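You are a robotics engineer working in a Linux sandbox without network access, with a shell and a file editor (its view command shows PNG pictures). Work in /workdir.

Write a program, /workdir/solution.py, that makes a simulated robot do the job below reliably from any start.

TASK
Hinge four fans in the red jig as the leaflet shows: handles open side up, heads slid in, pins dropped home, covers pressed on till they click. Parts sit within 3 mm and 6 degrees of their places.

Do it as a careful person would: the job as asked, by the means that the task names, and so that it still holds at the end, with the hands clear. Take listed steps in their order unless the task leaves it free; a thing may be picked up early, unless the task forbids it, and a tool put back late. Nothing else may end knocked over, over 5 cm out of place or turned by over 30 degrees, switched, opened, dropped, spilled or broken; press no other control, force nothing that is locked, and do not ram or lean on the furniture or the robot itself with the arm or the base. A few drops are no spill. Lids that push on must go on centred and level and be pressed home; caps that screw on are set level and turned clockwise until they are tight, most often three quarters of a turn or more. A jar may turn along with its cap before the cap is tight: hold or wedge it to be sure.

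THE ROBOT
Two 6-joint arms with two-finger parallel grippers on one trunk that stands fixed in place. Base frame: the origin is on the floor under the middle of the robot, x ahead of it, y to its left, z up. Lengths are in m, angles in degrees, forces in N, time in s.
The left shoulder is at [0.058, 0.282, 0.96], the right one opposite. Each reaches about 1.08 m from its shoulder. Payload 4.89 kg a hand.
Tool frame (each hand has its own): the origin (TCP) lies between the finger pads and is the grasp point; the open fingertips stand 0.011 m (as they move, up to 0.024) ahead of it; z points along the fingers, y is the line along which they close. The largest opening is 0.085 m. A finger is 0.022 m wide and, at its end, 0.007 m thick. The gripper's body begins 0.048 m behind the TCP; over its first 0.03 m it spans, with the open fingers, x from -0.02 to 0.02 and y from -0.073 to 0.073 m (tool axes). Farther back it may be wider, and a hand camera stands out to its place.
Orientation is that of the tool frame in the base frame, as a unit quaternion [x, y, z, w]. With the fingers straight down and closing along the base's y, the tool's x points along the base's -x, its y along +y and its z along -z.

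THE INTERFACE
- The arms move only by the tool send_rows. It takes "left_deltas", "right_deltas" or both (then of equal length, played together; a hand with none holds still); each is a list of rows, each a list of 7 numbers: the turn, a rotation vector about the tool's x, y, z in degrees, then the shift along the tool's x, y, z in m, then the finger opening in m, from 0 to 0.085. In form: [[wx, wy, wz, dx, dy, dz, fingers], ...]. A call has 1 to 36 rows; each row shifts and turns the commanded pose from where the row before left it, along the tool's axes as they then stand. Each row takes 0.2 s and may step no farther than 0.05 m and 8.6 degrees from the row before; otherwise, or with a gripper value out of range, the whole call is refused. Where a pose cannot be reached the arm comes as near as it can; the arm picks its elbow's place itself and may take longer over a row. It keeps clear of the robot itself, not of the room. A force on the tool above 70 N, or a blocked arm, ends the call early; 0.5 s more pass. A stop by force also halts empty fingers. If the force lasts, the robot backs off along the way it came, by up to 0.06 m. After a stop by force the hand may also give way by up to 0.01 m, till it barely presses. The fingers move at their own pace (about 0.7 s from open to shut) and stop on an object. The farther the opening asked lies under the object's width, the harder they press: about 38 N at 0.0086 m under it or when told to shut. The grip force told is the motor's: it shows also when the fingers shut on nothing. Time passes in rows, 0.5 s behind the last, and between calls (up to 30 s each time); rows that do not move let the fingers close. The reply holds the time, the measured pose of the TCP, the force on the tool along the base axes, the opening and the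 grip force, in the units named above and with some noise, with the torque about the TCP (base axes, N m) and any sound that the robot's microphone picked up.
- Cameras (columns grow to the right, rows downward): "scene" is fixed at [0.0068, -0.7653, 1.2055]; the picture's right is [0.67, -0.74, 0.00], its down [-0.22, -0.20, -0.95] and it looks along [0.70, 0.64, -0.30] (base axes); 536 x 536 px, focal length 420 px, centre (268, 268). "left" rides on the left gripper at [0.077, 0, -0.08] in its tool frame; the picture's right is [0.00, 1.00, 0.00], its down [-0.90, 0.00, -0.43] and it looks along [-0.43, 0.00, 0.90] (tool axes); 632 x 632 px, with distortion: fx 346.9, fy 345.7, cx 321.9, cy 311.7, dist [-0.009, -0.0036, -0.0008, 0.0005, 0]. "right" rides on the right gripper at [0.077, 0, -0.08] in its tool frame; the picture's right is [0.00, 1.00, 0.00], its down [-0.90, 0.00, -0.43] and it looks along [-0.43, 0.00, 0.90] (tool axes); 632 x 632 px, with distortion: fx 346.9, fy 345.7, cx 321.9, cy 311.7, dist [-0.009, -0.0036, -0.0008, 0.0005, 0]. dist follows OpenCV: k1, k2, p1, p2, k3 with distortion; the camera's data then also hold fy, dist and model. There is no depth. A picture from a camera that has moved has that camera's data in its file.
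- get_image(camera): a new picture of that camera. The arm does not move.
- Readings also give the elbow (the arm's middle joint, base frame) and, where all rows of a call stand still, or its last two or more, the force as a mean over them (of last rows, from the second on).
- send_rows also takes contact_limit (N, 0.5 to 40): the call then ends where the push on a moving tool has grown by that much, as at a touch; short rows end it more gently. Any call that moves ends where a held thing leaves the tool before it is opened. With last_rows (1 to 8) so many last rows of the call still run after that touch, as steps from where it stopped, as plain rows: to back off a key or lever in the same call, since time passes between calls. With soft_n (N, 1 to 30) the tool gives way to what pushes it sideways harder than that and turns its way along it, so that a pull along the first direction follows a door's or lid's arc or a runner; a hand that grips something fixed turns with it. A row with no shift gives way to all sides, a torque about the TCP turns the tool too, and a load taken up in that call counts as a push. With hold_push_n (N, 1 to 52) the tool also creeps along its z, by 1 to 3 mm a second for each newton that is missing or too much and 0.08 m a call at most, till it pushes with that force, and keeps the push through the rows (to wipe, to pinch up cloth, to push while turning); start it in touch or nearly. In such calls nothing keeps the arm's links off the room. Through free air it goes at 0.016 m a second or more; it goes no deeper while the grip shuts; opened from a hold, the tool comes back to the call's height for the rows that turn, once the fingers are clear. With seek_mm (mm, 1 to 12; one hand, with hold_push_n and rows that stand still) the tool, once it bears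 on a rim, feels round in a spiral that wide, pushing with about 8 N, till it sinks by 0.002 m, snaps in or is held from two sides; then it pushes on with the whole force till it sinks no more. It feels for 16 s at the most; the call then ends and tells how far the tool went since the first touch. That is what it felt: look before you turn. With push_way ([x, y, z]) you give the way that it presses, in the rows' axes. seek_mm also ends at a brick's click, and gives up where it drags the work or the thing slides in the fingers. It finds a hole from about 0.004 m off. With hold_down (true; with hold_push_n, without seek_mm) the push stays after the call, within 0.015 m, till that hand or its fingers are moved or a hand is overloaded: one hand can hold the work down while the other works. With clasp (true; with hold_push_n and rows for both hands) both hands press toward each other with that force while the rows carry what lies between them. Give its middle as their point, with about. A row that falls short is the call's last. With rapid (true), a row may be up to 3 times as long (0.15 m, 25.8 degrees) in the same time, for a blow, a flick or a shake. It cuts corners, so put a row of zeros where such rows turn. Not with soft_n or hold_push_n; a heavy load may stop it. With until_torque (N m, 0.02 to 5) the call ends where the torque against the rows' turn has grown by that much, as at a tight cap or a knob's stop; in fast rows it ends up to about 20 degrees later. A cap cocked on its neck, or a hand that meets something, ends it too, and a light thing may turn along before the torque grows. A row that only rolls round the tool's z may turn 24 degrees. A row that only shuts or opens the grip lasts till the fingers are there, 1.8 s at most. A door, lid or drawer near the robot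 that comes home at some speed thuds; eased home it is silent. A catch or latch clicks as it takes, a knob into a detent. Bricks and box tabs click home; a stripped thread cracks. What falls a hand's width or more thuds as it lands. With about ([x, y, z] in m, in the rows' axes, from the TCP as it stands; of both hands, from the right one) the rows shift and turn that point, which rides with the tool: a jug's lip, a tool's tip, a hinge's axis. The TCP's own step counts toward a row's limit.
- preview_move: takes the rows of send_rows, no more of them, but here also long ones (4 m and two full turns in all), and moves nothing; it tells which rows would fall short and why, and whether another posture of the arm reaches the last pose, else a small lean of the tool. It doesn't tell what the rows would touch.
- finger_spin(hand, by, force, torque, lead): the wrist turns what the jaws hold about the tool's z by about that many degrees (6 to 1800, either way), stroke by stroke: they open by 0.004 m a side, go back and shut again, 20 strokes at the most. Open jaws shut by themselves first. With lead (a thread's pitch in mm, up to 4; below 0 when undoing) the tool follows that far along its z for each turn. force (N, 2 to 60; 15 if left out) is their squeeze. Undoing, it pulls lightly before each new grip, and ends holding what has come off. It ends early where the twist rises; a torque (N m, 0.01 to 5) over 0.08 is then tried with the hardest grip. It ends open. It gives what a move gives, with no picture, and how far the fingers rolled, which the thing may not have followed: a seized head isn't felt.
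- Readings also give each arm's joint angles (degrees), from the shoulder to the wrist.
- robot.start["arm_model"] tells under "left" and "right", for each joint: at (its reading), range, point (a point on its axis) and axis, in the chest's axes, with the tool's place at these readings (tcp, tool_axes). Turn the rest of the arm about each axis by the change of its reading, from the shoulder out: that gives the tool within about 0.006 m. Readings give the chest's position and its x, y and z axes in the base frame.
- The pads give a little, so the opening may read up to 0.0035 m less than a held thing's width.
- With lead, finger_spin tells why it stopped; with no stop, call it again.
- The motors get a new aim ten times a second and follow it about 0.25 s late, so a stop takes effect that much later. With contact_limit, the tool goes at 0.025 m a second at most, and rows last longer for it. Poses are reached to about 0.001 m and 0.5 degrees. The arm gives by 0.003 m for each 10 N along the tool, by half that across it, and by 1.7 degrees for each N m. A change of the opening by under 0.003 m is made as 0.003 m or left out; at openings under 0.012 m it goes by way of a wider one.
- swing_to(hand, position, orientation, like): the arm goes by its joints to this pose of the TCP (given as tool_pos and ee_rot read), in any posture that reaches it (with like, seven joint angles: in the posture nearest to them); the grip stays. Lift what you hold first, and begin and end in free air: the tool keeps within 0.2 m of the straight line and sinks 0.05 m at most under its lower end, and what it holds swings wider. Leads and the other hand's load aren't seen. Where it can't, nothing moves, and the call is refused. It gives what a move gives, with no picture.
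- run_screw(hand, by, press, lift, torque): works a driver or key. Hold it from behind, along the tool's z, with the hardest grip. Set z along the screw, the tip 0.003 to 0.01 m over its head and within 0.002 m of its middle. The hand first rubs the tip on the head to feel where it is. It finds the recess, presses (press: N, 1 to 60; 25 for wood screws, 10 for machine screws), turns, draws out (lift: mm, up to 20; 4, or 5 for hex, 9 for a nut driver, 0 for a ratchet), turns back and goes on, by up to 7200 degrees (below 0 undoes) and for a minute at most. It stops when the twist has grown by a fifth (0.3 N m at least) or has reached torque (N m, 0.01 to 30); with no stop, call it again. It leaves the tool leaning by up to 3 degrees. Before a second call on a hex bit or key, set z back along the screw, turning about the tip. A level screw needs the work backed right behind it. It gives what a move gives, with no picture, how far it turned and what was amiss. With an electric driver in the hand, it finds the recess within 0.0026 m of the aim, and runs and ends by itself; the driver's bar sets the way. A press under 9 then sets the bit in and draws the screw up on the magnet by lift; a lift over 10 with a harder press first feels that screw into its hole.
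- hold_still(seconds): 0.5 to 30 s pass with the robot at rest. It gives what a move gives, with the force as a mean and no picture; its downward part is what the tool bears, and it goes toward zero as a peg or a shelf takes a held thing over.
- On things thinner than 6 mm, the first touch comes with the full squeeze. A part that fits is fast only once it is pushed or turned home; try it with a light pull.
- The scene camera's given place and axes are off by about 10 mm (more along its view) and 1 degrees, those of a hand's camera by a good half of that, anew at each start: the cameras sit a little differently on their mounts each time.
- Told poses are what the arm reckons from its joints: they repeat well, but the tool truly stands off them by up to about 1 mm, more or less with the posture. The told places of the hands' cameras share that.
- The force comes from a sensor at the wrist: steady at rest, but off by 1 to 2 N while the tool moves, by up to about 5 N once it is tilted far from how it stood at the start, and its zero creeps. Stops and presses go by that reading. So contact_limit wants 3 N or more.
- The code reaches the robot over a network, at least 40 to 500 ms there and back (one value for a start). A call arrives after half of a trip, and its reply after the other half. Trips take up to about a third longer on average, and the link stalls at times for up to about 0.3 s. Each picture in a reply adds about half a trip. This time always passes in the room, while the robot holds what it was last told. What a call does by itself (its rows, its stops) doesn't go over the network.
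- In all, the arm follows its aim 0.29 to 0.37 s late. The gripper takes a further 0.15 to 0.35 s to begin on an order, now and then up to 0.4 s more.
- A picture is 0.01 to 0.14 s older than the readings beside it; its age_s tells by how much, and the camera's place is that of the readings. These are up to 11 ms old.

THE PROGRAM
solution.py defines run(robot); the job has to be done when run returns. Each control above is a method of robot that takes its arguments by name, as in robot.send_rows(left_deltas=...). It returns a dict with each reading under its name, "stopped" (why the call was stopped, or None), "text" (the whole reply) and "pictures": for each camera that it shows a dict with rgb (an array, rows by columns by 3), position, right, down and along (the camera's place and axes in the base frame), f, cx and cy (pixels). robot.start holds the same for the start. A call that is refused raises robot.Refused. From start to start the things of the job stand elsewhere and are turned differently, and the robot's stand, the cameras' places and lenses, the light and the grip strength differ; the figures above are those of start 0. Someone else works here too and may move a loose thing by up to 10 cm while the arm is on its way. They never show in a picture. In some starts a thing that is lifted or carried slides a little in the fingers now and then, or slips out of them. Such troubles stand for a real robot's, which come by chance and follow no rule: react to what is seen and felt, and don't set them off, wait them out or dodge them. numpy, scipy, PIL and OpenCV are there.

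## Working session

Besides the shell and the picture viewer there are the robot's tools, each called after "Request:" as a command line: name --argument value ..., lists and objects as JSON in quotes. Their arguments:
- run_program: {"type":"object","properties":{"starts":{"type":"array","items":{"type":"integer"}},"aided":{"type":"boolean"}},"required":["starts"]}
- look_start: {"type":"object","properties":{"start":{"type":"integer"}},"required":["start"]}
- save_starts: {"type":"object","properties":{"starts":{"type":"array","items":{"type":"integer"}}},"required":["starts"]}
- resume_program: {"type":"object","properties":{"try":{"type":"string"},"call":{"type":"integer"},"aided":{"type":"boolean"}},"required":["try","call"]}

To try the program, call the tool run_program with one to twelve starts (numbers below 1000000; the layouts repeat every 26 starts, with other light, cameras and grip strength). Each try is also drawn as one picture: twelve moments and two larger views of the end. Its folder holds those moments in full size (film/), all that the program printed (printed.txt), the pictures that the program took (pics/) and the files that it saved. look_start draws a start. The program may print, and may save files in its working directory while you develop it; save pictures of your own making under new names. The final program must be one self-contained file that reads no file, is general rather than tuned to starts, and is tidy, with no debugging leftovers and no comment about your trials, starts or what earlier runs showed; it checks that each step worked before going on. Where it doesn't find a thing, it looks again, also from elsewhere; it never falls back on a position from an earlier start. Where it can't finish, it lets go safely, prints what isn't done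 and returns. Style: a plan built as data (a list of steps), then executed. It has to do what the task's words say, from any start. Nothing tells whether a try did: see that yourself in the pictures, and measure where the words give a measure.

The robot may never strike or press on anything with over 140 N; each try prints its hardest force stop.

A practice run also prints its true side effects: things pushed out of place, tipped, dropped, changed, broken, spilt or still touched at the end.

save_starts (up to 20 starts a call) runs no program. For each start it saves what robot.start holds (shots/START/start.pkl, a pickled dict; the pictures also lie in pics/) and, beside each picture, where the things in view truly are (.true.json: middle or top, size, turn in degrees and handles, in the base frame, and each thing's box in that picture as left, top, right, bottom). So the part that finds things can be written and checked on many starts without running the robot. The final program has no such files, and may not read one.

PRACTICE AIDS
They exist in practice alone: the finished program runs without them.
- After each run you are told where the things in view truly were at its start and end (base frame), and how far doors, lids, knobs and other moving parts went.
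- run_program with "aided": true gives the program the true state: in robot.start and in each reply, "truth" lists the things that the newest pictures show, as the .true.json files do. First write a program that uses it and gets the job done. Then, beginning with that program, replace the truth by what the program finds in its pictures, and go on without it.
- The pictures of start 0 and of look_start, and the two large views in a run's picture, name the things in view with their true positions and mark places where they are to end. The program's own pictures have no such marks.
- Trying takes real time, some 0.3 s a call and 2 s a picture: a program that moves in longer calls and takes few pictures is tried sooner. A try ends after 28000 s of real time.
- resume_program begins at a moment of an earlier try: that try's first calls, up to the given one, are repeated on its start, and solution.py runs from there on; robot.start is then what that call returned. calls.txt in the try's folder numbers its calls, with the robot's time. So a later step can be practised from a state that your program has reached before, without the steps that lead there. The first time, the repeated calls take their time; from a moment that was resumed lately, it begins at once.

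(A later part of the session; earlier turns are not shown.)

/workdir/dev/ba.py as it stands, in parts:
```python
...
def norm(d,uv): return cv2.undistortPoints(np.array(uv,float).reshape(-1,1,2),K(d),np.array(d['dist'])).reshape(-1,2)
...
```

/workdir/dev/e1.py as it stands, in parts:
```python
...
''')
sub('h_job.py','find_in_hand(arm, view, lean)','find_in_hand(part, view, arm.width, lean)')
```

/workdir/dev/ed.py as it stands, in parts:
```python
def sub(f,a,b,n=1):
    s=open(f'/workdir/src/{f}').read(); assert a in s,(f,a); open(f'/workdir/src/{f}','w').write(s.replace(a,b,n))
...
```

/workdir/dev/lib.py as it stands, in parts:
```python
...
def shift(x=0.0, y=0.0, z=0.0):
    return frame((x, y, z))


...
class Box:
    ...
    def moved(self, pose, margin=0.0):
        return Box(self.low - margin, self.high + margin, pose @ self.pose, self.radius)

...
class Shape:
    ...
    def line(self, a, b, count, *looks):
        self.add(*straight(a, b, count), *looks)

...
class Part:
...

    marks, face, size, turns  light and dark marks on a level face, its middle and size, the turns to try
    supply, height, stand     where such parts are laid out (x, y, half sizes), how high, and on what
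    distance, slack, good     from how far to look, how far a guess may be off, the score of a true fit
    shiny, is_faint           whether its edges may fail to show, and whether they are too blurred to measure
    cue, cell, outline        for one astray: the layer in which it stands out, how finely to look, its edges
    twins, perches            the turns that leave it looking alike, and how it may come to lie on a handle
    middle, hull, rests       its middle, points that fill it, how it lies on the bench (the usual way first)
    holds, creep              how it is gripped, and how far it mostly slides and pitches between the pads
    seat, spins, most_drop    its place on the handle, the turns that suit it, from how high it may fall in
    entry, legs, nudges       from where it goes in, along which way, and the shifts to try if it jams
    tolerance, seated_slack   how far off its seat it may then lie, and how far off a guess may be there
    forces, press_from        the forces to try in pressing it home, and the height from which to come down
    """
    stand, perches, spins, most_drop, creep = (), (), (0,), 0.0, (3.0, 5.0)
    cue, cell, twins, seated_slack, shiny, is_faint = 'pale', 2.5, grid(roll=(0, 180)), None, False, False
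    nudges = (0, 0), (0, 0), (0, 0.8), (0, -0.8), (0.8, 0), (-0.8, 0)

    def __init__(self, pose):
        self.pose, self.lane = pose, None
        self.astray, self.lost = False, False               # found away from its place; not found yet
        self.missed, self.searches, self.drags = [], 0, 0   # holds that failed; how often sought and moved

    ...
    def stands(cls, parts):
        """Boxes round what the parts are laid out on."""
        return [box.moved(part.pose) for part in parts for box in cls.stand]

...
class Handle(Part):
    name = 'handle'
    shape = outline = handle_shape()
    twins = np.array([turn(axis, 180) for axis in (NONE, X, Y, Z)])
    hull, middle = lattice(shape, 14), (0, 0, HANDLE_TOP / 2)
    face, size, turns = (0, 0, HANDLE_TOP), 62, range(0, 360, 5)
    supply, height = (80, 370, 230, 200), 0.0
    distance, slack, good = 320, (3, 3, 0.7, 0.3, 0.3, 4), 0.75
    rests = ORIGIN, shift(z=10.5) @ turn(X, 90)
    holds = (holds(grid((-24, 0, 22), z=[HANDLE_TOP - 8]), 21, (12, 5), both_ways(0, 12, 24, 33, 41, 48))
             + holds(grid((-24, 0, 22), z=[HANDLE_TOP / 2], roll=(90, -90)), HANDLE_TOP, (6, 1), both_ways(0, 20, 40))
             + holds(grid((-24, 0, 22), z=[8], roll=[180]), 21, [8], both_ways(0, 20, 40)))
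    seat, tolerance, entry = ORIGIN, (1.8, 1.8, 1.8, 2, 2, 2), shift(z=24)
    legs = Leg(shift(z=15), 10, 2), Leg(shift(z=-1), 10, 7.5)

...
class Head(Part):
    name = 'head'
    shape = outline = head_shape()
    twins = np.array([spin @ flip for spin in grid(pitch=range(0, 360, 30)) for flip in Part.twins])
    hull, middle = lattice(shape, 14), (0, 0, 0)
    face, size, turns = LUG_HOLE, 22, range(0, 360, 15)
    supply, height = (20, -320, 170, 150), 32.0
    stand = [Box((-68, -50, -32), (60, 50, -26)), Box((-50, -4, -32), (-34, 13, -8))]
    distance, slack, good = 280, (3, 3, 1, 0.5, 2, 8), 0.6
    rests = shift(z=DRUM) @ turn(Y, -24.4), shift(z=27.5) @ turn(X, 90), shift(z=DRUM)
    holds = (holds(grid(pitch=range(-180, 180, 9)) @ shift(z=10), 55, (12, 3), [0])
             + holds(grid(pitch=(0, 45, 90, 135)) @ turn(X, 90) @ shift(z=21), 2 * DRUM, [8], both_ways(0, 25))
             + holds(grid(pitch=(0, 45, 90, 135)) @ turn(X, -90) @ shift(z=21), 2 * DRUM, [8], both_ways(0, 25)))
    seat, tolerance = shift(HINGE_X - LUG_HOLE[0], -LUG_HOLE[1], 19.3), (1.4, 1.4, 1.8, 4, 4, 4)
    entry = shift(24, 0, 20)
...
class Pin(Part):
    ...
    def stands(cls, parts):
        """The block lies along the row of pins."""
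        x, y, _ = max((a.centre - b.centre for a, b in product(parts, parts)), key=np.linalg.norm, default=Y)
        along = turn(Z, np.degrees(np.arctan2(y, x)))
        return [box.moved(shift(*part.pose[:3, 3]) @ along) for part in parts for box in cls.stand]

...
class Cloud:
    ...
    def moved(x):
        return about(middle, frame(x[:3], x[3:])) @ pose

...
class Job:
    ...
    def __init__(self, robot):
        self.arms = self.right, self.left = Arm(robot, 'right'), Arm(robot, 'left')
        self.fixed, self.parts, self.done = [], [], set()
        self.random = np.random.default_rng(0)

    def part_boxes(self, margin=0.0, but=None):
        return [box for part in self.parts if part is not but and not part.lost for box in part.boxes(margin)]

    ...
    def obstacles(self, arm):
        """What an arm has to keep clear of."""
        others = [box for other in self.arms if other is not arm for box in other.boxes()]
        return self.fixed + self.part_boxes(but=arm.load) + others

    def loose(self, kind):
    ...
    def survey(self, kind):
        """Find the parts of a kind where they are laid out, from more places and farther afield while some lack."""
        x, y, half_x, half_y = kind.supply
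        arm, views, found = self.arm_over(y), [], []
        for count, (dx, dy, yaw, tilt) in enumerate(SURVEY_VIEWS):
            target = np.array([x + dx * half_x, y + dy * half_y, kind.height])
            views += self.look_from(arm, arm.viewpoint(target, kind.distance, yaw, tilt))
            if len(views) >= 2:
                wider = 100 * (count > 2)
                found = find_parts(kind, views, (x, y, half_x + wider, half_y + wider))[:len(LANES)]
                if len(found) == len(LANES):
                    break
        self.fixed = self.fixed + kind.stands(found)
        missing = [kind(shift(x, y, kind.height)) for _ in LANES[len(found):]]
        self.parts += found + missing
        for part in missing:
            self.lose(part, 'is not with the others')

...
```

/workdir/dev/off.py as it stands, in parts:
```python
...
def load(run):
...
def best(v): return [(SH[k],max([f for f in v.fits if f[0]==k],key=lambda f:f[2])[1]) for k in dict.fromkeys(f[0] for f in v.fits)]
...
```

```bash
cd /workdir; cat > dev/pins.py <<'E'
import sys, glob, json, numpy as np, cv2
jig = {82:(.809,-.12),83:(.809,-.17),84:(.759,-.27),85:(.759,-.17),86:(.759,-.12),87:(.809,-.27),88:(.809,-.17),89:(.809,-.12),90:(.709,-.17),91:(.809,-.12),92:(.809,-.12),93:(.759,-.27)}
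tiles=[]
for s,(x,y) in jig.items():
    cams=[(f,json.load(open(f))) for f in sorted(glob.glob(f'runs/041_start{s}/pics/*.json')) if 'scene' not in f]
    for lane in (.135,.045,-.045,-.135):
        seat=np.array([x+.046,y+lane,.8143]); best=None
        for f,c in cams:
            a,d,p=(np.array(c[k]) for k in ('along','down','position'))
            xt,zt=-.43*a-.9*d,.9*a-.43*d
            tip=p-.077*xt+.08*zt+.0243*zt
            e=np.linalg.norm(tip-seat-(0,0,.045))
            if best is None or e<best[0]: best=(e,f,c)
        e,f,c=best; v=seat-np.array(c['position'])
        u=int(c['cx']+c['f']*(v@c['right'])/(v@c['along'])); w=int(c['cy']+c['f']*(v@c['down'])/(v@c['along']))
        im=cv2.imread(f[:-5]+'.png')[w-50:w+50,u-50:u+50]
        im=cv2.resize(im,(150,150),interpolation=cv2.INTER_CUBIC)
        cv2.putText(im,f'{s}',(2,14),0,.5,(0,255,255),1); tiles.append(im)
cv2.imwrite('dev/pins_041.png',np.vstack([np.hstack(tiles[i:i+8]) for i in range(0,48,8)]))
E
python3 dev/pins.py
```

```text
(no output)
```

View /workdir/dev/pins_041.png

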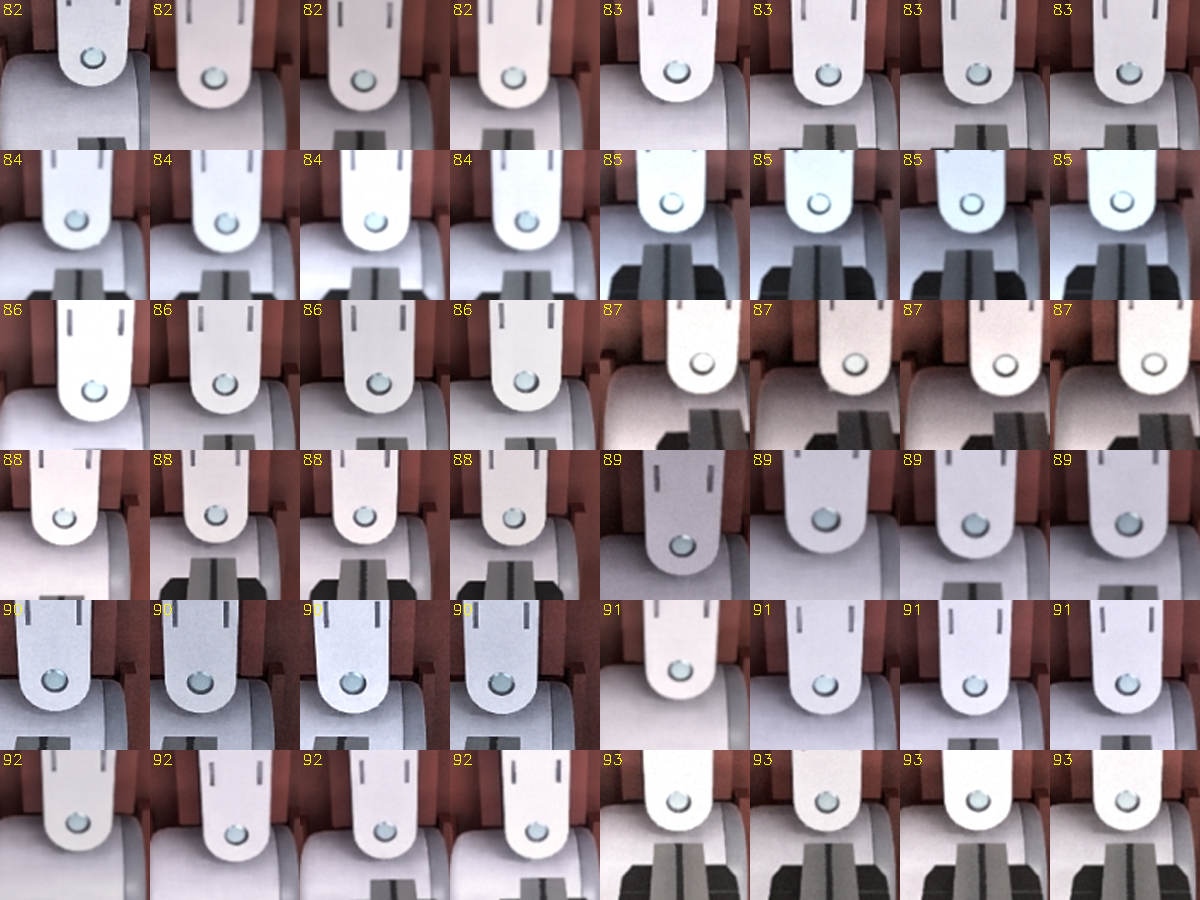

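```bash
cd /workdir; python3 - <<'E'
import glob, json, numpy as np, cv2
tiles=[]
for f in sorted(glob.glob('runs/041_start86/pics/*right.json')):
    c=json.load(open(f)); v=np.array([.78,-.45,.79])-c['position']
    z=v@c['along']
    if z>0 and abs(v@c['right']/z)<.7 and abs(v@c['down']/z)<.8 and c['position'][1]<-.3:
        im=cv2.resize(cv2.imread(f[:-5]+'.png'),(240,240),interpolation=cv2.INTER_AREA)
        cv2.putText(im,f.split('/')[-1][:3],(2,16),0,.6,(0,255,255),2); tiles.append(im)
print(len(tiles)); tiles=tiles[:20]; tiles+= [0*tiles[0]]*(-len(tiles)%5)
cv2.imwrite('dev/heads_041_86.png',np.vstack([np.hstack(tiles[i:i+5]) for i in range(0,len(tiles),5)]))
E
for r in runs/041_*; do cmp -s $r/solution.py solution.py || echo "differs: $r"; done; awk 'length>120' solution.py | wc -l; grep -nE "#.*(start [0-9]|trial|earlier run|debug|TODO)" solution.py
```

```text
20
0
```

View /workdir/dev/heads_041_86.png

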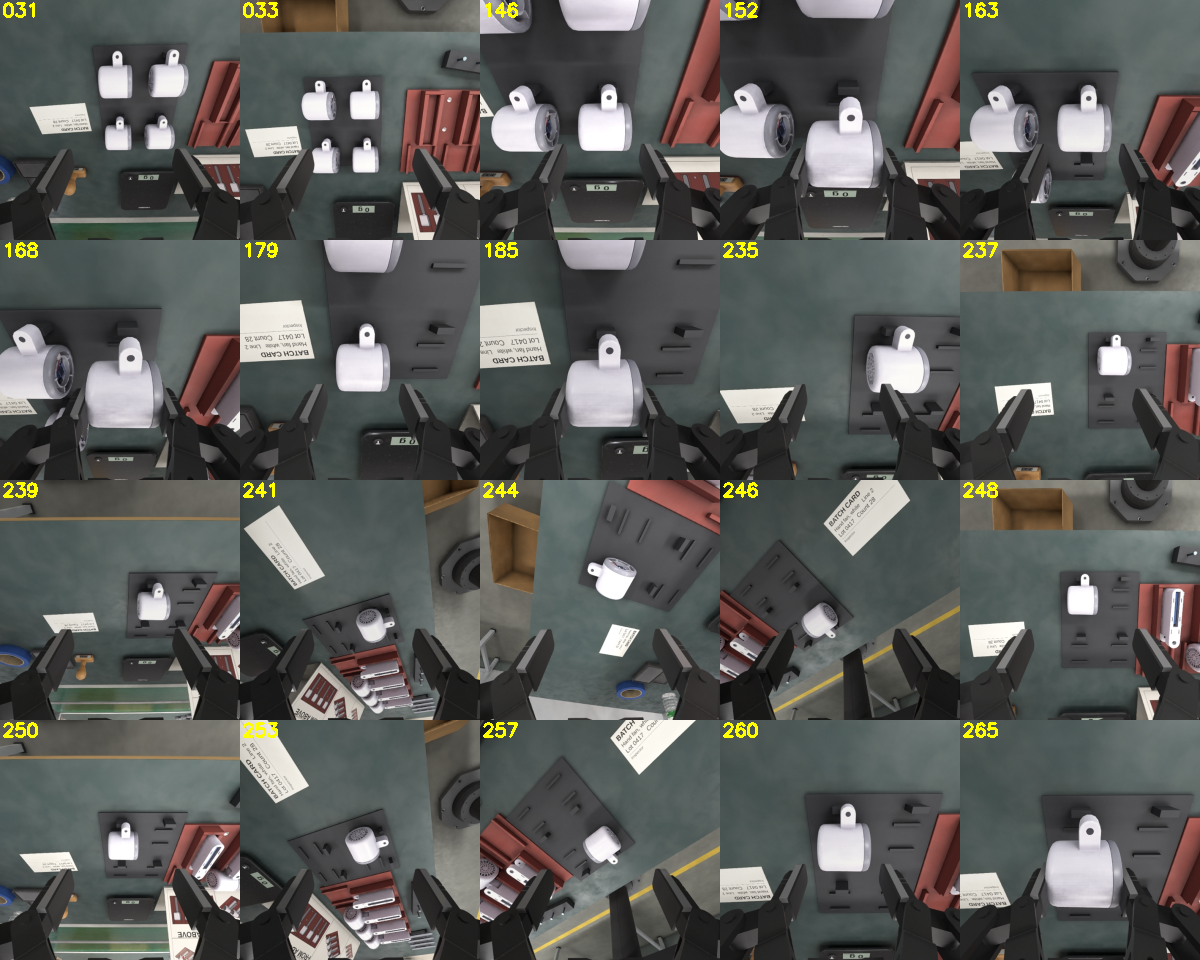

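```bash
cd /workdir; python3 - <<'E'
import glob, json, numpy as np, cv2
tiles=[]
for f in sorted(glob.glob('runs/041_start86/pics/*.json')):
    n=int(f.split('/')[-1][:3])
    if not (n in (33,) or 179<=n<=237): continue
    c=json.load(open(f))
    # lay the picture on the bench plane, seen from above
    xs,ys=np.meshgrid(np.linspace(1.0,.6,200),np.linspace(-.1,-.66,280),indexing='ij')
    v=np.stack([xs,ys,0*xs+.766],-1)-c['position']; z=np.maximum(v@c['along'],1e-3)
    u=(c['cx']+c['f']*(v@c['right'])/z).astype(np.float32); w=(c['cy']+c['f']*(v@c['down'])/z).astype(np.float32)
    im=cv2.remap(cv2.imread(f[:-5]+'.png'),u,w,cv2.INTER_LINEAR)
    print(f.split('/')[-1], c['position'])
    if (im.sum(2)>0).mean()<.1: continue
    cv2.line(im,(140,0),(140,199),(0,255,0),1)
    cv2.putText(im,f.split('/')[-1][:5],(2,16),0,.6,(0,255,255),2); tiles.append(im)
tiles+= [0*tiles[0]]*(-len(tiles)%4)
cv2.imwrite('dev/rest_041_86.png',np.vstack([np.hstack(tiles[i:i+4]) for i in range(0,len(tiles),4)]))
E
sed -n 150,225p runs/041_start86/calls.txt | tr '\n' ';'
```

```text
033_right.json [0.6781, -0.4021, 1.0609]
179_right.json [0.7723, -0.4879, 0.9337]
185_right.json [0.7728, -0.4877, 0.919]
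191_right.json [0.7952, -0.293, 1.0533]
194_right.json [0.6999, -0.2826, 0.9879]
196_right.json [0.829, -0.4284, 1.008]
198_right.json [0.8293, -0.137, 1.0077]
200_right.json [0.9746, -0.3605, 1.0281]
203_right.json [0.7965, -0.3343, 0.9634]
208_right.json [0.7955, -0.3138, 0.9522]
210_right.json [0.6933, 0.0906, 1.0524]
213_left.json [0.8576, 0.1151, 1.0595]
219_left.json [0.8312, 0.0862, 1.0087]
224_left.json [0.8737, -0.168, 0.9376]
230_left.json [0.8253, -0.1692, 0.9551]
235_right.json [0.6493, -0.4902, 0.9344]
237_right.json [0.6975, -0.4887, 1.0532]
150 342.0 s send_rows;151 344.1 s send_rows;152 345.9 s send_rows;153 347.7 s send_rows;154 347.9 s get_image;155 351.7 s send_rows;156 353.0 s send_rows;157 354.8 s send_rows;158 356.6 s send_rows;159 359.6 s send_rows;160 359.7 s get_image;161 362.8 s send_rows;162 363.0 s get_image;163 367.1 s send_rows;164 367.2 s get_image;165 373.1 s send_rows;166 373.3 s get_image;167 381.2 s send_rows;168 381.4 s get_image;169 401.8 s send_rows;170 402.0 s get_image;171 403.1 s send_rows;172 405.2 s send_rows;173 407.0 s send_rows;174 409.0 s send_rows;175 409.1 s get_image;176 416.0 s send_rows;177 416.2 s get_image;178 423.6 s send_rows;179 423.7 s get_image;180 425.0 s send_rows;181 427.2 s send_rows;182 429.6 s send_rows;183 431.4 s send_rows;184 433.3 s send_rows;185 433.6 s get_image;186 441.4 s send_rows;187 449.5 s send_rows;188 456.1 s send_rows;189 456.2 s get_image;190 458.2 s send_rows;191 459.8 s send_rows;192 462.1 s send_rows;193 464.0 s send_rows;194 465.8 s send_rows;195 466.0 s get_image;196 474.2 s send_rows;197 476.6 s send_rows;198 483.2 s send_rows;199 483.4 s get_image;200 487.3 s send_rows;201 487.5 s get_image;202 490.8 s send_rows;203 490.9 s get_image;204 495.1 s send_rows;205 495.2 s get_image;206 501.1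 s send_rows;207 501.2 s get_image;208 509.1 s send_rows;209 509.3 s get_image;210 521.4 s send_rows;211 521.6 s get_image;212 524.9 s send_rows;213 525.1 s get_image;214 529.2 s send_rows;215 529.4 s get_image;216 535.2 s send_rows;217 535.4 s get_image;218 543.3 s send_rows;219 543.5 s get_image;220 557.6 s send_rows;221 557.8 s get_image;222 558.8 s send_rows;223 561.0 s send_rows;224 563.4 s send_rows;225 565.4 s send_rows;
```

View /workdir/dev/rest_041_86.png

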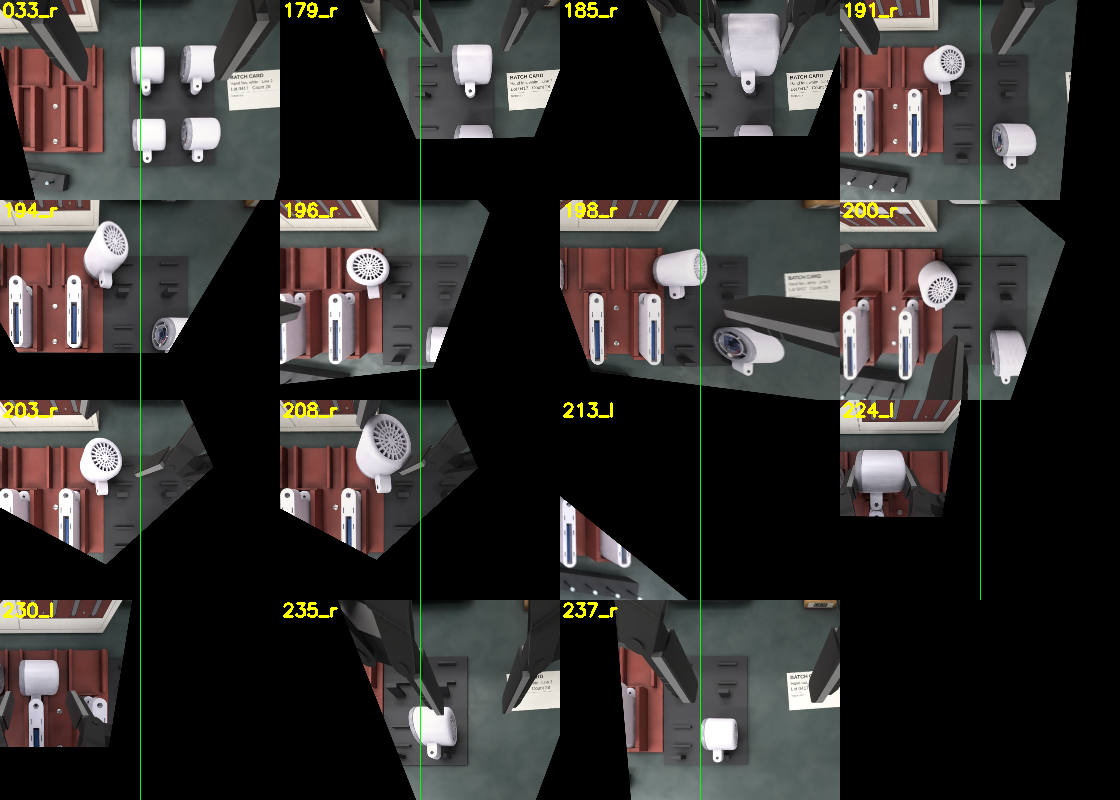

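```bash
cd /workdir; cp solution.py dev/solution_041.py; cp -r src src_041; cat > solution.py <<'E'
def run(robot):
    print(robot.start['text'][:900])
    for camera in ('right', 'scene'):
        reply = robot.get_image(camera=camera)
        for thing in reply.get('truth', []):
            if 'head' in str(thing.get('name', thing)):
                print(camera, str(thing)[:200])
E
```

```text
(no output)
```

Request:
resume_program --try "041_start86" --call 155 --aided true

```text
start 86: the program ran to its end; ended at 352 s after 2 calls; force stops 0; side effects: hinge head4 is still touched; picture: runs/042_start86/film.png
truly, at the start (base frame, m): open fan handle middle [0.976, 0.23, 0.779], turned 57.0 degrees; loose fan head middle [0.712, -0.399, 0.792], turned 1.0 degrees; hinge pin middle [0.652, -0.095, 0.78], turned -98.0 degrees; open fan handle middle [0.811, 0.121, 0.779], turned -16.0 degrees; loose fan head middle [0.837, -0.397, 0.792], turned 1.0 degrees; hinge pin middle [0.646, -0.134, 0.78], turned -98.0 degrees; open fan handle middle [0.841, 0.201, 0.779], turned 11.0 degrees; loose fan head middle [0.713, -0.489, 0.792], turned 1.0 degrees; hinge pin middle [0.641, -0.174, 0.78], turned -98.0 degrees; open fan handle middle [0.862, 0.277, 0.779], turned -25.0 degrees; loose fan head middle [0.838, -0.487, 0.792], turned 1.0 degrees; hinge pin middle [0.635, -0.214, 0.78], turned -98.0 degrees; grey handle cover middle [0.671, 0.11, 0.774], turned 2.0 degrees; grey handle cover middle [0.669, 0.161, 0.774], turned 3.0 degrees; grey handle cover middle [0.667, 0.212, 0.774], turned 3.0 degrees; grey handle cover middle [0.664, 0.263, 0.774], turned 1.0 degrees
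truly, at the end (base frame, m): open fan handle middle [0.759, 0.015, 0.794], turned 0.0 degrees; loose fan head middle [0.835, -0.079, 0.794], turned 0.0 degrees; hinge pin middle [0.652, -0.095, 0.78], turned -98.0 degrees; open fan handle middle [0.759, -0.255, 0.794], turned 0.0 degrees; loose fan head middle [0.836, 0.011, 0.794], turned 0.0 degrees; hinge pin middle [0.646, -0.134, 0.78], turned -98.0 degrees; open fan handle middle [0.758, -0.165, 0.794], turned 0.0 degrees; open fan handle middle [0.758, -0.075, 0.794], turned 0.0 degrees; loose fan head middle [0.846, -0.303, 0.802], turned 5.0 degrees; grey handle cover middle [0.671, 0.11, 0.774], turned 2.0 degrees; grey handle cover middle [0.669, 0.161, 0.774], turned 3.0 degrees; grey handle cover middle [0.667, 0.212, 0.774], turned 3.0 degrees; grey handle cover middle [0.664, 0.263, 0.774], turned 1.0 degrees; head rest middle [0.777, -0.39, 0.772], turned -90.0 degrees; kitchen scale tare button middle [1.014, -0.455, 0.779], slid to -0.0 (shut 0.0, open 0.002); hinge leaflet middle [1.034, -0.085, 0.893], turned -90.0 degrees
truly, parts that move: kitchen scale tare button slides from 0 (shut) to 2 (open) mm: -0 at the start, -0 to -0 on the way, -0 at the end
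t: 351.7
left_tool_pos: [0.4787, 0.4192, 1.1304]
left_ee_rot: [-0.001, 1.0, -0.001, 0.002]
left_ft_force: [-0.1, -0.6, -0.5]
left_ft_torque: [0.11, 0.01, 0.0]
left_grip_width: 0.0313
left_grip_force: 0.1
left_joint angles: [-18.6, -13.0, 0.0, 103.3, 90.4, 89.9, -18.5]
left_elbow: [-0.0292, 0.3829, 1.3739]
right_tool_pos: [0.8811, -0.2821, 0.8494]
right_ee_rot: [-0.001, 1.0, -0.014, 0.003]
right_ft_force: [0.7, -0.9, 1.9]
right_ft_torque: [0.09, 0.06, 0.0]
right_grip_width: 0.0473
right_grip_force: 0.2
right_joint angles: [0.7, 54.7, 0.0, 52.4, 107.3, 91.6, 0.6]
right_elbow: [0.4073, -0.408, 1.2059]
right joints allow a turn about the tool's z of: [170.0, -170.0]
chest position: [-0.0003, 0.0003, 0.9598]
chest axes: [[1.0, 0.0004, 0.0003], [-0.0004, 1.0, -0.0002], [-0.0003, 0.0002, 1.0]]
stopped in row 15 (right hand): the held thing left the tool; the commanded pose is now the measured o
right {'name': 'loose fan head', 'centre': [0.835, -0.079, 0.794], 'size': [0.078, 0.055, 0.056], 'yaw': 0.0, 'tilt': 0, 'foot_top_z': [0.766, 0.823]}
right {'name': 'loose fan head', 'centre': [0.836, 0.011, 0.794], 'size': [0.078, 0.055, 0.056], 'yaw': 0.0, 'tilt': 0, 'foot_top_z': [0.766, 0.822]}
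right {'name': 'loose fan head', 'centre': [0.714, -0.428, 0.792], 'size': [0.078, 0.055, 0.056], 'yaw': 0.0, 'tilt': 0, 'foot_top_z': [0.764, 0.82]}
right {'name': 'loose fan head', 'centre': [0.846, -0.301, 0.803], 'size': [0.078, 0.055, 0.056], 'yaw': 5.0, 'tilt': 70, 'foot_top_z': [0.766, 0.839]}
right {'name': 'head rest', 'centre': [0.777, -0.39, 0.772], 'size': [0.17, 0.22, 0.024], 'yaw': -90.0, 'tilt': 0, 'foot_top_z': [0.76, 0.784]}
scene {'name': 'loose fan head', 'centre': [0.835, -0.079, 0.794], 'size': [0.078, 0.055, 0.056], 'yaw': 0.0, 'tilt': 0, 'foot_top_z': [0.766, 0.823]}
scene {'name': 'loose fan head', 'centre': [0.836, 0.011, 0.794], 'size': [0.078, 0.055, 0.056], 'yaw': 0.0, 'tilt': 0, 'foot_top_z': [0.766, 0.822]}
scene {'name': 'loose fan head', 'centre': [0.846, -0.303, 0.802], 'size': [0.078, 0.055, 0.056], 'yaw': 5.0, 'tilt': 65, 'foot_top_z': [0.764, 0.84]}
scene {'name': 'head rest', 'centre': [0.777, -0.39, 0.772], 'size': [0.17, 0.22, 0.024], 'yaw': -90.0, 'tilt': 0, 'foot_top_z': [0.76, 0.784]}
```

```bash
cd /workdir; ./build.sh; cmp solution.py dev/solution_041.py; cat src/dev_drop.py dev/mk.sh; python3 -c "
import cv2; print(cv2.imread('runs/041_start86/film/00_0s.png').shape)"
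cat > dev/stands.py <<'E'
"""stands.py out prefix...: start in magenta, end in green; grey where nothing changed"""
import sys, glob, numpy as np, cv2
tiles=[]
for r in [r for p in sys.argv[2:] for r in sorted(glob.glob(f'/workdir/runs/{p}*'))]:
    fs=sorted(glob.glob(r+'/film/*.png')); a,b=(cv2.imread(f).astype(np.float32) for f in (fs[0],fs[-1]))
    red=(b[...,2]>1.5*b[...,1])&(b[...,2]>60); red[:len(a)*2//5]=0
    n,lab,st,cen=cv2.connectedComponentsWithStats(cv2.dilate(red.astype(np.uint8),np.ones((9,9)))); x,y=cen[1+st[1:,4].argmax()].astype(int)
    k=len(a)/400
    ga,gb=(np.clip(np.sqrt(i.mean(2)/255)*420-90,0,255) for i in (a,b))
    im=np.dstack([ga,gb,ga]).astype(np.uint8); im=cv2.copyMakeBorder(im,200,200,200,200,0)
    im=im[200+y-int(70*k):200+y+int(90*k),200+x-int(90*k):200+x+int(90*k)]
    im=cv2.resize(im,(360,320),interpolation=cv2.INTER_CUBIC); cv2.putText(im,r.split('/')[-1],(2,16),0,.55,(0,255,255),2); tiles.append(im)
tiles+=[0*tiles[0]]*(-len(tiles)%4)
cv2.imwrite(sys.argv[1],np.vstack([np.hstack(tiles[i:i+4]) for i in range(0,len(tiles),4)]))
E
python3 dev/stands.py dev/stands_041.png 041
```

```text
2163 solution.py


class _Dropper:
    def __init__(self, arm, robot, rng, todo): self.arm, self.robot, self.rng, self.todo = arm, robot, rng, todo
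    def __getattr__(self, name): return getattr(self.robot, name)
    def send_rows(self, **k):
        arm, key = self.arm, self.arm.name + '_deltas'
        rows = k[key]
        if arm.load is not None and 'contact_limit' not in k and arm.has_grip() and rows[0][6] * 1000 < arm.hold.width - 4:
            if arm.load not in self.todo:
                total = dict(handle=36, head=24, pin=20, cover=36)[arm.load.name]
                self.todo[arm.load] = int(self.rng.integers(1, total)) if self.rng.random() < _DROPS[arm.load.name] else 1e9
            moving = [i for i, r in enumerate(rows) if np.abs(r[3:6]).max() > 0.004]
            left = self.todo[arm.load]
            if left < len(moving):
                self.todo[arm.load] = 1e9
                i = max(moving[left] - 1, 0); gap = rows[0][6]
                rows = (rows + [[0.0] * 6 + [gap]] * 4)[:min(i + 4, 36)]
                rows = rows[:i] + [r[:6] + [float(arm.width + 3.5) / 1000] for r in rows[i:]]
                self.robot.send_rows(**{key: rows}); _calls[0] += 1
                reply = self.robot.send_rows(**{key: [[0.0] * 6 + [gap]] * 3})
                say('EMULATED DROP', arm.load.name)
                return dict(reply, stopped='the held thing left the tool')
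            self.todo[arm.load] -= len(moving)
        return self.robot.send_rows(**k)
_init = Job.__init__
def _init2(self, robot):
    _init(self, robot)
    rng, todo = np.random.default_rng(int(np.asarray(robot.start['pictures']['scene']['rgb']).astype(np.int64).sum()) + _SALT), {}
    for arm in self.arms: arm.robot = _Dropper(arm, robot, rng, todo)
Job.__init__ = _init2
#!/bin/bash
# mk.sh salt handle head pin cover: a development build with that many emulated drops
cd /workdir; ./build.sh common drop; echo "_SALT = $1; _DROPS = dict(handle=$2, head=$3, pin=$4, cover=$5)" >> solution.py
(400, 640, 3)
```

View /workdir/dev/stands_041.png

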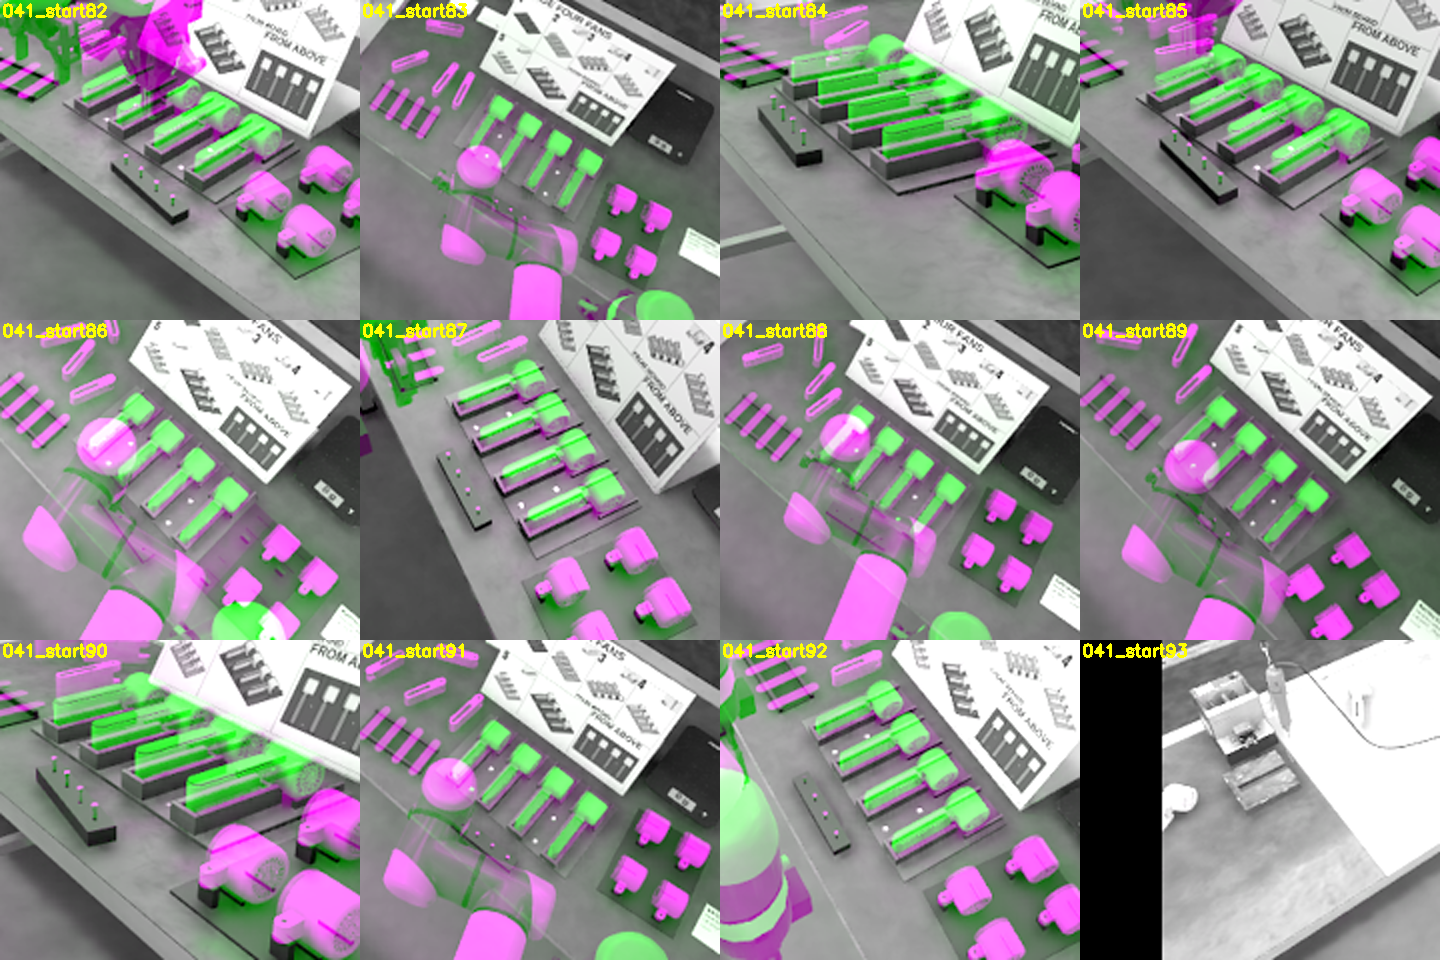

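```bash
cd /workdir/dev; python3 - <<'E'
from ed import *
sub('e_parts.py','''    holds, creep              how it is gripped, and how far it mostly slides and pitches between the pads
''','''    holds, creep              how it is gripped, and how far it mostly slides and pitches between the pads
    headroom                  how much higher it goes over a stand: should it slip, it must not drag the stand along
''')
sub('e_parts.py','''stand, perches, spins, most_drop, creep = (), (), (0,), 0.0, (3.0, 5.0)''','''stand, perches, spins, most_drop, creep, headroom = (), (), (0,), 0.0, (3.0, 5.0), 0.0''')
sub('e_parts.py','''    supply, height = (80, 370, 230, 200), 0.0''','''    supply, height, headroom = (80, 370, 230, 200), 0.0, 14.0''')
sub('e_parts.py','''    supply, height = (20, -320, 170, 150), 32.0''','''    supply, height, headroom = (20, -320, 170, 150), 32.0, 26.0''')
sub('h_job.py','''        self.fixed, self.parts, self.done = [], [], set()''','''        self.fixed, self.stands, self.parts, self.done = [], [], [], set()''')
sub('h_job.py','''        return self.fixed + self.part_boxes(but=arm.load) + others
''','''        above = [box.moved(shift(z=arm.load.headroom)) for box in self.stands if arm.load is not None]
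        return self.fixed + self.part_boxes(but=arm.load) + others + above
''')
sub('h_job.py','''        self.fixed = self.fixed + kind.stands(found)
''','''        self.fixed, self.stands = self.fixed + kind.stands(found), self.stands + kind.stands(found)
''')
E
cd ..; ./build.sh common; awk 'length>120' dev/lib.py; for r in runs/03[1-7]_*; do grep -H "left the tool" $r/out.txt | grep STOP | sed 's/runs.//; s/.out.txt//; s/STOP stopped in//; s/the held thing left the tool//; s/  */ /g' | cut -c1-130; done | awk '{w=$NF} w>30' | head -40
```

```text
2265 solution.py
033_start31:[255 613] right STOP at [ 117.15 -138.18 94.25] F [-0.6 0. 4.4] w 46.4
033_start32:[222 594] right STOP at [ 117.74 -214.42 82.98] F [ 1.8 0.1 -0.4] w 46.0
033_start32:[269 731] right STOP at [113.1 -49.12 76.82] F [ 1.9 -0.7 7.5] w 54.0
033_start32:[271 734] right row 3 (right hand): at [113.09 -48.81 91.12] F [ 1.4 0.1 -0.3] w 43.5
033_start32:[307 824] right STOP at [ 145.62 -287.33 82.52] F [ 1.3 -0.5 -0.3] w 46.0
033_start33:[230 579] right STOP at [ 117.64 -157.22 94.33] F [ 0.6 -0.7 0.8] w 45.6
033_start33:[316 884] right STOP at [ 88.84 -32.26 102.98] F [ 2.7 -1.1 0. ] w 45.6
033_start34:[646 2747] right STOP at [ -45.33 -502.62 61.02] F [-0.5 -2.3 -1.3] w 55.3
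033_start34:[720 3036] right STOP at [ 120.68 -196.49 118.7 ] F [-0.7 -0.9 0.4] w 57.0
034_start34:[177 423] right STOP at [ 119.18 -102.61 89.38] F [-1.7 -9.2 27.2] w 49.3
034_start34:[225 558] right STOP at [117.01 -76.31 76.88] F [0.7 1.3 4.9] w 46.9
034_start34:[226 559] right row 3 (right hand): at [117.41 -76.91 77.28] F [-0.7 0. 3.7] w 49.3
035_start41:[638 2243] right row 10 (right hand): at [ 119.49 -179.78 101.12] F [-1.2 0.3 0. ] w 44.0
036_start41:[224 586] right row 16 (right hand): at [ 123.2 -180.29 90.55] F [-0.8 0.8 0.4] w 44.0
036_start43:[174 427] right row 5 (right hand): at [ 14.85 -265.9 83.23] F [-0.9 -0.2 1.6] w 46.1
036_start49:[190 434] right row 19 (right hand): at [ 117.92 -138.55 92.4 ] F [-0.5 -0.1 0.7] w 44.8
036_start50:[192 450] right row 19 (right hand): at [121.47 -69.29 84.44] F [-0.4 -0.5 4.3] w 47.9
036_start51:[183 411] right row 26 (right hand): at [108.37 131.29 91.59] F [-0.1 0.1 0.4] w 44.1
037_start56:[187 485] right row 17 (right hand): at [116.61 16.39 86.02] F [-0.6 0.1 3.3] w 44.5
037_start56:[249 651] right row 14 (right hand): at [ 118.16 -180.52 83. ] F [-0.5 -2. 2.9] w 46.4
037_start61:[168 373] right row 10 (right hand): at [ 82. -222.51 77.95] F [0.5 0.4 1.1] w 45.6
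```

Request:
run_program --starts '[86,43,61,56]'

```text
start 86: the program ran to its end; ended at 902 s after 387 calls; force stops 0; side effects: none; picture: runs/043_start86/film.png
truly, at the start (base frame, m): open fan handle middle [0.976, 0.23, 0.779], turned 57.0 degrees; loose fan head middle [0.712, -0.399, 0.792], turned 1.0 degrees; hinge pin middle [0.652, -0.095, 0.78], turned -98.0 degrees; open fan handle middle [0.811, 0.121, 0.779], turned -16.0 degrees; loose fan head middle [0.837, -0.397, 0.792], turned 1.0 degrees; hinge pin middle [0.646, -0.134, 0.78], turned -98.0 degrees; open fan handle middle [0.841, 0.201, 0.779], turned 11.0 degrees; loose fan head middle [0.713, -0.489, 0.792], turned 1.0 degrees; hinge pin middle [0.641, -0.174, 0.78], turned -98.0 degrees; open fan handle middle [0.862, 0.277, 0.779], turned -25.0 degrees; loose fan head middle [0.838, -0.487, 0.792], turned 1.0 degrees; hinge pin middle [0.635, -0.214, 0.78], turned -98.0 degrees; grey handle cover middle [0.671, 0.11, 0.774], turned 2.0 degrees; grey handle cover middle [0.669, 0.161, 0.774], turned 3.0 degrees; grey handle cover middle [0.667, 0.212, 0.774], turned 3.0 degrees; grey handle cover middle [0.664, 0.263, 0.774], turned 1.0 degrees
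truly, at the end (base frame, m): open fan handle middle [0.759, 0.015, 0.794], turned 0.0 degrees; loose fan head middle [0.836, -0.08, 0.794], turned 0.0 degrees; open fan handle middle [0.758, -0.256, 0.794], turned 0.0 degrees; loose fan head middle [0.836, 0.01, 0.794], turned -1.0 degrees; open fan handle middle [0.759, -0.165, 0.794], turned 0.0 degrees; loose fan head middle [0.836, -0.26, 0.794], turned 0.0 degrees; open fan handle middle [0.759, -0.075, 0.794], turned 0.0 degrees; loose fan head middle [0.836, -0.169, 0.794], turned 0.0 degrees; grey handle cover middle [0.758, -0.256, 0.814], turned -1.0 degrees; grey handle cover middle [0.759, -0.165, 0.814], turned 1.0 degrees; grey handle cover middle [0.759, -0.075, 0.814], turned 0.0 degrees; grey handle cover middle [0.759, 0.015, 0.814], turned 0.0 degrees; spray bottle middle [0.77, 0.5, 0.895], turned -90.0 degrees
truly, parts that move: spray bottle trigger turns from 0 (shut) to 20 (open) degrees: -0 at the start, -0 to -0 on the way, -0 at the end; kitchen scale tare button slides from 0 (shut) to 2 (open) mm: -0 at the start, -0 to -0 on the way, -0 at the end; carton flap turns from 0 (shut) to 150 (open) degrees: 100 at the start, 100 to 100 on the way, 100 at the end
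Trouble at mount Head -45.0: the right arm was held up: stopped in row 21 (right hand): the held thing left the tool; the commanded pose is now the measured one

start 43: the program ran to its end; ended at 814 s after 352 calls; force stops 0; side effects: none; picture: runs/043_start43/film.png
truly, at the start (base frame, m): open fan handle middle [0.85, 0.105, 0.779], turned 169.0 degrees; loose fan head middle [0.765, -0.387, 0.792], turned 9.0 degrees; hinge pin middle [0.638, -0.012, 0.78], turned -81.0 degrees; open fan handle middle [0.764, 0.34, 0.779], turned -166.0 degrees; loose fan head middle [0.889, -0.368, 0.792], turned 9.0 degrees; hinge pin middle [0.644, -0.051, 0.78], turned -81.0 degrees; open fan handle middle [0.887, 0.19, 0.779], turned -27.0 degrees; loose fan head middle [0.779, -0.476, 0.792], turned 9.0 degrees; hinge pin middle [0.65, -0.091, 0.78], turned -81.0 degrees; open fan handle middle [0.967, 0.349, 0.779], turned -17.0 degrees; loose fan head middle [0.903, -0.456, 0.792], turned 9.0 degrees; hinge pin middle [0.656, -0.13, 0.78], turned -81.0 degrees; grey handle cover middle [0.692, 0.111, 0.774], turned -4.0 degrees; grey handle cover middle [0.696, 0.161, 0.774], turned -4.0 degrees; grey handle cover middle [0.699, 0.212, 0.774], turned -4.0 degrees; grey handle cover middle [0.703, 0.263, 0.774], turned -5.0 degrees
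truly, at the end (base frame, m): open fan handle middle [0.759, -0.255, 0.794], turned 0.0 degrees; loose fan head middle [0.836, -0.08, 0.794], turned 0.0 degrees; open fan handle middle [0.758, -0.076, 0.794], turned 0.0 degrees; loose fan head middle [0.836, 0.01, 0.794], turned 0.0 degrees; open fan handle middle [0.759, -0.165, 0.794], turned 0.0 degrees; loose fan head middle [0.836, -0.26, 0.794], turned -1.0 degrees; open fan handle middle [0.759, 0.015, 0.794], turned 0.0 degrees; loose fan head middle [0.836, -0.17, 0.794], turned 0.0 degrees; grey handle cover middle [0.759, -0.255, 0.814], turned 0.0 degrees; grey handle cover middle [0.759, -0.165, 0.814], turned 0.0 degrees; grey handle cover middle [0.758, -0.076, 0.814], turned 0.0 degrees; grey handle cover middle [0.759, 0.015, 0.814], turned 0.0 degrees; spray bottle middle [0.77, 0.5, 0.895], turned -90.0 degrees
truly, parts that move: spray bottle trigger turns from 0 (shut) to 20 (open) degrees: -0 at the start, -0 to -0 on the way, -0 at the end; kitchen scale tare button slides from 0 (shut) to 2 (open) mm: -0 at the start, -0 to -0 on the way, -0 at the end

start 61: the program ran to its end; ended at 847 s after 400 calls; force stops 0; side effects: none; picture: runs/043_start61/film.png
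truly, at the start (base frame, m): open fan handle middle [0.888, -0.051, 0.779], turned 4.0 degrees; loose fan head middle [0.749, -0.517, 0.792], turned -3.0 degrees; hinge pin middle [0.69, -0.226, 0.78], turned -90.0 degrees; open fan handle middle [0.86, 0.011, 0.779], turned 5.0 degrees; loose fan head middle [0.874, -0.524, 0.792], turned -3.0 degrees; hinge pin middle [0.691, -0.266, 0.78], turned -90.0 degrees; open fan handle middle [0.893, 0.078, 0.779], turned -170.0 degrees; loose fan head middle [0.744, -0.607, 0.792], turned -3.0 degrees; hinge pin middle [0.691, -0.306, 0.78], turned -90.0 degrees; open fan handle middle [0.947, 0.19, 0.779], turned -58.0 degrees; loose fan head middle [0.869, -0.614, 0.792], turned -3.0 degrees; hinge pin middle [0.691, -0.346, 0.78], turned -90.0 degrees; grey handle cover middle [0.711, -0.024, 0.774], turned -4.0 degrees; grey handle cover middle [0.715, 0.027, 0.774], turned -4.0 degrees; grey handle cover middle [0.718, 0.078, 0.774], turned -4.0 degrees; grey handle cover middle [0.722, 0.129, 0.774], turned -5.0 degrees
truly, at the end (base frame, m): open fan handle middle [0.808, -0.405, 0.794], turned 0.0 degrees; loose fan head middle [0.886, -0.23, 0.794], turned 0.0 degrees; open fan handle middle [0.809, -0.315, 0.794], turned 0.0 degrees; loose fan head middle [0.886, -0.14, 0.794], turned 0.0 degrees; hinge pin middle [0.855, -0.225, 0.797], turned -80.0 degrees; open fan handle middle [0.809, -0.225, 0.794], turned 0.0 degrees; loose fan head middle [0.886, -0.41, 0.794], turned 0.0 degrees; hinge pin middle [0.855, -0.315, 0.797], turned -82.0 degrees; open fan handle middle [0.809, -0.135, 0.794], turned 0.0 degrees; loose fan head middle [0.886, -0.32, 0.794], turned 0.0 degrees; grey handle cover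 middle [0.808, -0.405, 0.814], turned 0.0 degrees; grey handle cover middle [0.809, -0.315, 0.814], turned 0.0 degrees; grey handle cover middle [0.809, -0.225, 0.814], turned 0.0 degrees; grey handle cover middle [0.809, -0.135, 0.814], turned 0.0 degrees; pin block middle [0.691, -0.286, 0.769], turned -89.0 degrees; spray bottle middle [0.82, 0.35, 0.895], turned -90.0 degrees
truly, parts that move: kitchen scale tare button slides from 0 (shut) to 2 (open) mm: -0 at the start, -0 to -0 on the way, -0 at the end; spray bottle trigger turns from 0 (shut) to 20 (open) degrees: -0 at the start, -0 to -0 on the way, -0 at the end
Trouble at mount Handle 45.0: the right arm was held up: stopped in row 8 (right hand): the held thing left the tool; the commanded pose is now the measured one
Trouble at mount Head -135.0: the right arm was held up: stopped in row 9 (right hand): the held thing left the tool; the commanded pose is now the measured one

start 56: the program ran to its end; ended at 899 s after 375 calls; force stops 0; side effects: none; picture: runs/043_start56/film.png
truly, at the start (base frame, m): open fan handle middle [0.894, 0.12, 0.779], turned 4.0 degrees; loose fan head middle [0.776, -0.363, 0.792], turned -10.0 degrees; hinge pin middle [0.693, -0.157, 0.78], turned -98.0 degrees; open fan handle middle [0.889, 0.163, 0.779], turned -1.0 degrees; loose fan head middle [0.899, -0.385, 0.792], turned -10.0 degrees; hinge pin middle [0.688, -0.197, 0.78], turned -98.0 degrees; open fan handle middle [0.907, 0.204, 0.779], turned 4.0 degrees; loose fan head middle [0.76, -0.451, 0.792], turned -10.0 degrees; hinge pin middle [0.683, -0.236, 0.78], turned -98.0 degrees; open fan handle middle [0.953, 0.317, 0.779], turned 124.0 degrees; loose fan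 head middle [0.883, -0.473, 0.792], turned -10.0 degrees; hinge pin middle [0.677, -0.276, 0.78], turned -98.0 degrees; grey handle cover middle [0.74, 0.126, 0.774], turned 11.0 degrees; grey handle cover middle [0.73, 0.176, 0.774], turned 11.0 degrees; grey handle cover middle [0.721, 0.226, 0.774], turned 11.0 degrees; grey handle cover middle [0.711, 0.276, 0.774], turned 10.0 degrees
truly, at the end (base frame, m): open fan handle middle [0.809, -0.255, 0.794], turned 0.0 degrees; loose fan head middle [0.887, 0.01, 0.794], turned 1.0 degrees; open fan handle middle [0.809, -0.075, 0.794], turned 0.0 degrees; loose fan head middle [0.886, -0.08, 0.794], turned 0.0 degrees; open fan handle middle [0.809, -0.165, 0.794], turned 0.0 degrees; loose fan head middle [0.886, -0.26, 0.794], turned 0.0 degrees; open fan handle middle [0.81, 0.014, 0.794], turned 0.0 degrees; loose fan head middle [0.886, -0.17, 0.794], turned 0.0 degrees; grey handle cover middle [0.809, -0.255, 0.814], turned 1.0 degrees; grey handle cover middle [0.809, -0.165, 0.814], turned 1.0 degrees; grey handle cover middle [0.809, -0.075, 0.814], turned 1.0 degrees; grey handle cover middle [0.81, 0.014, 0.814], turned 0.0 degrees; spray bottle middle [0.82, 0.5, 0.895], turned -90.0 degrees
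truly, parts that move: kitchen scale tare button slides from 0 (shut) to 2 (open) mm: -0 at the start, -0 to -0 on the way, -0 at the end
Trouble at mount Pin 135.0: the pin did not come up with the hand
```

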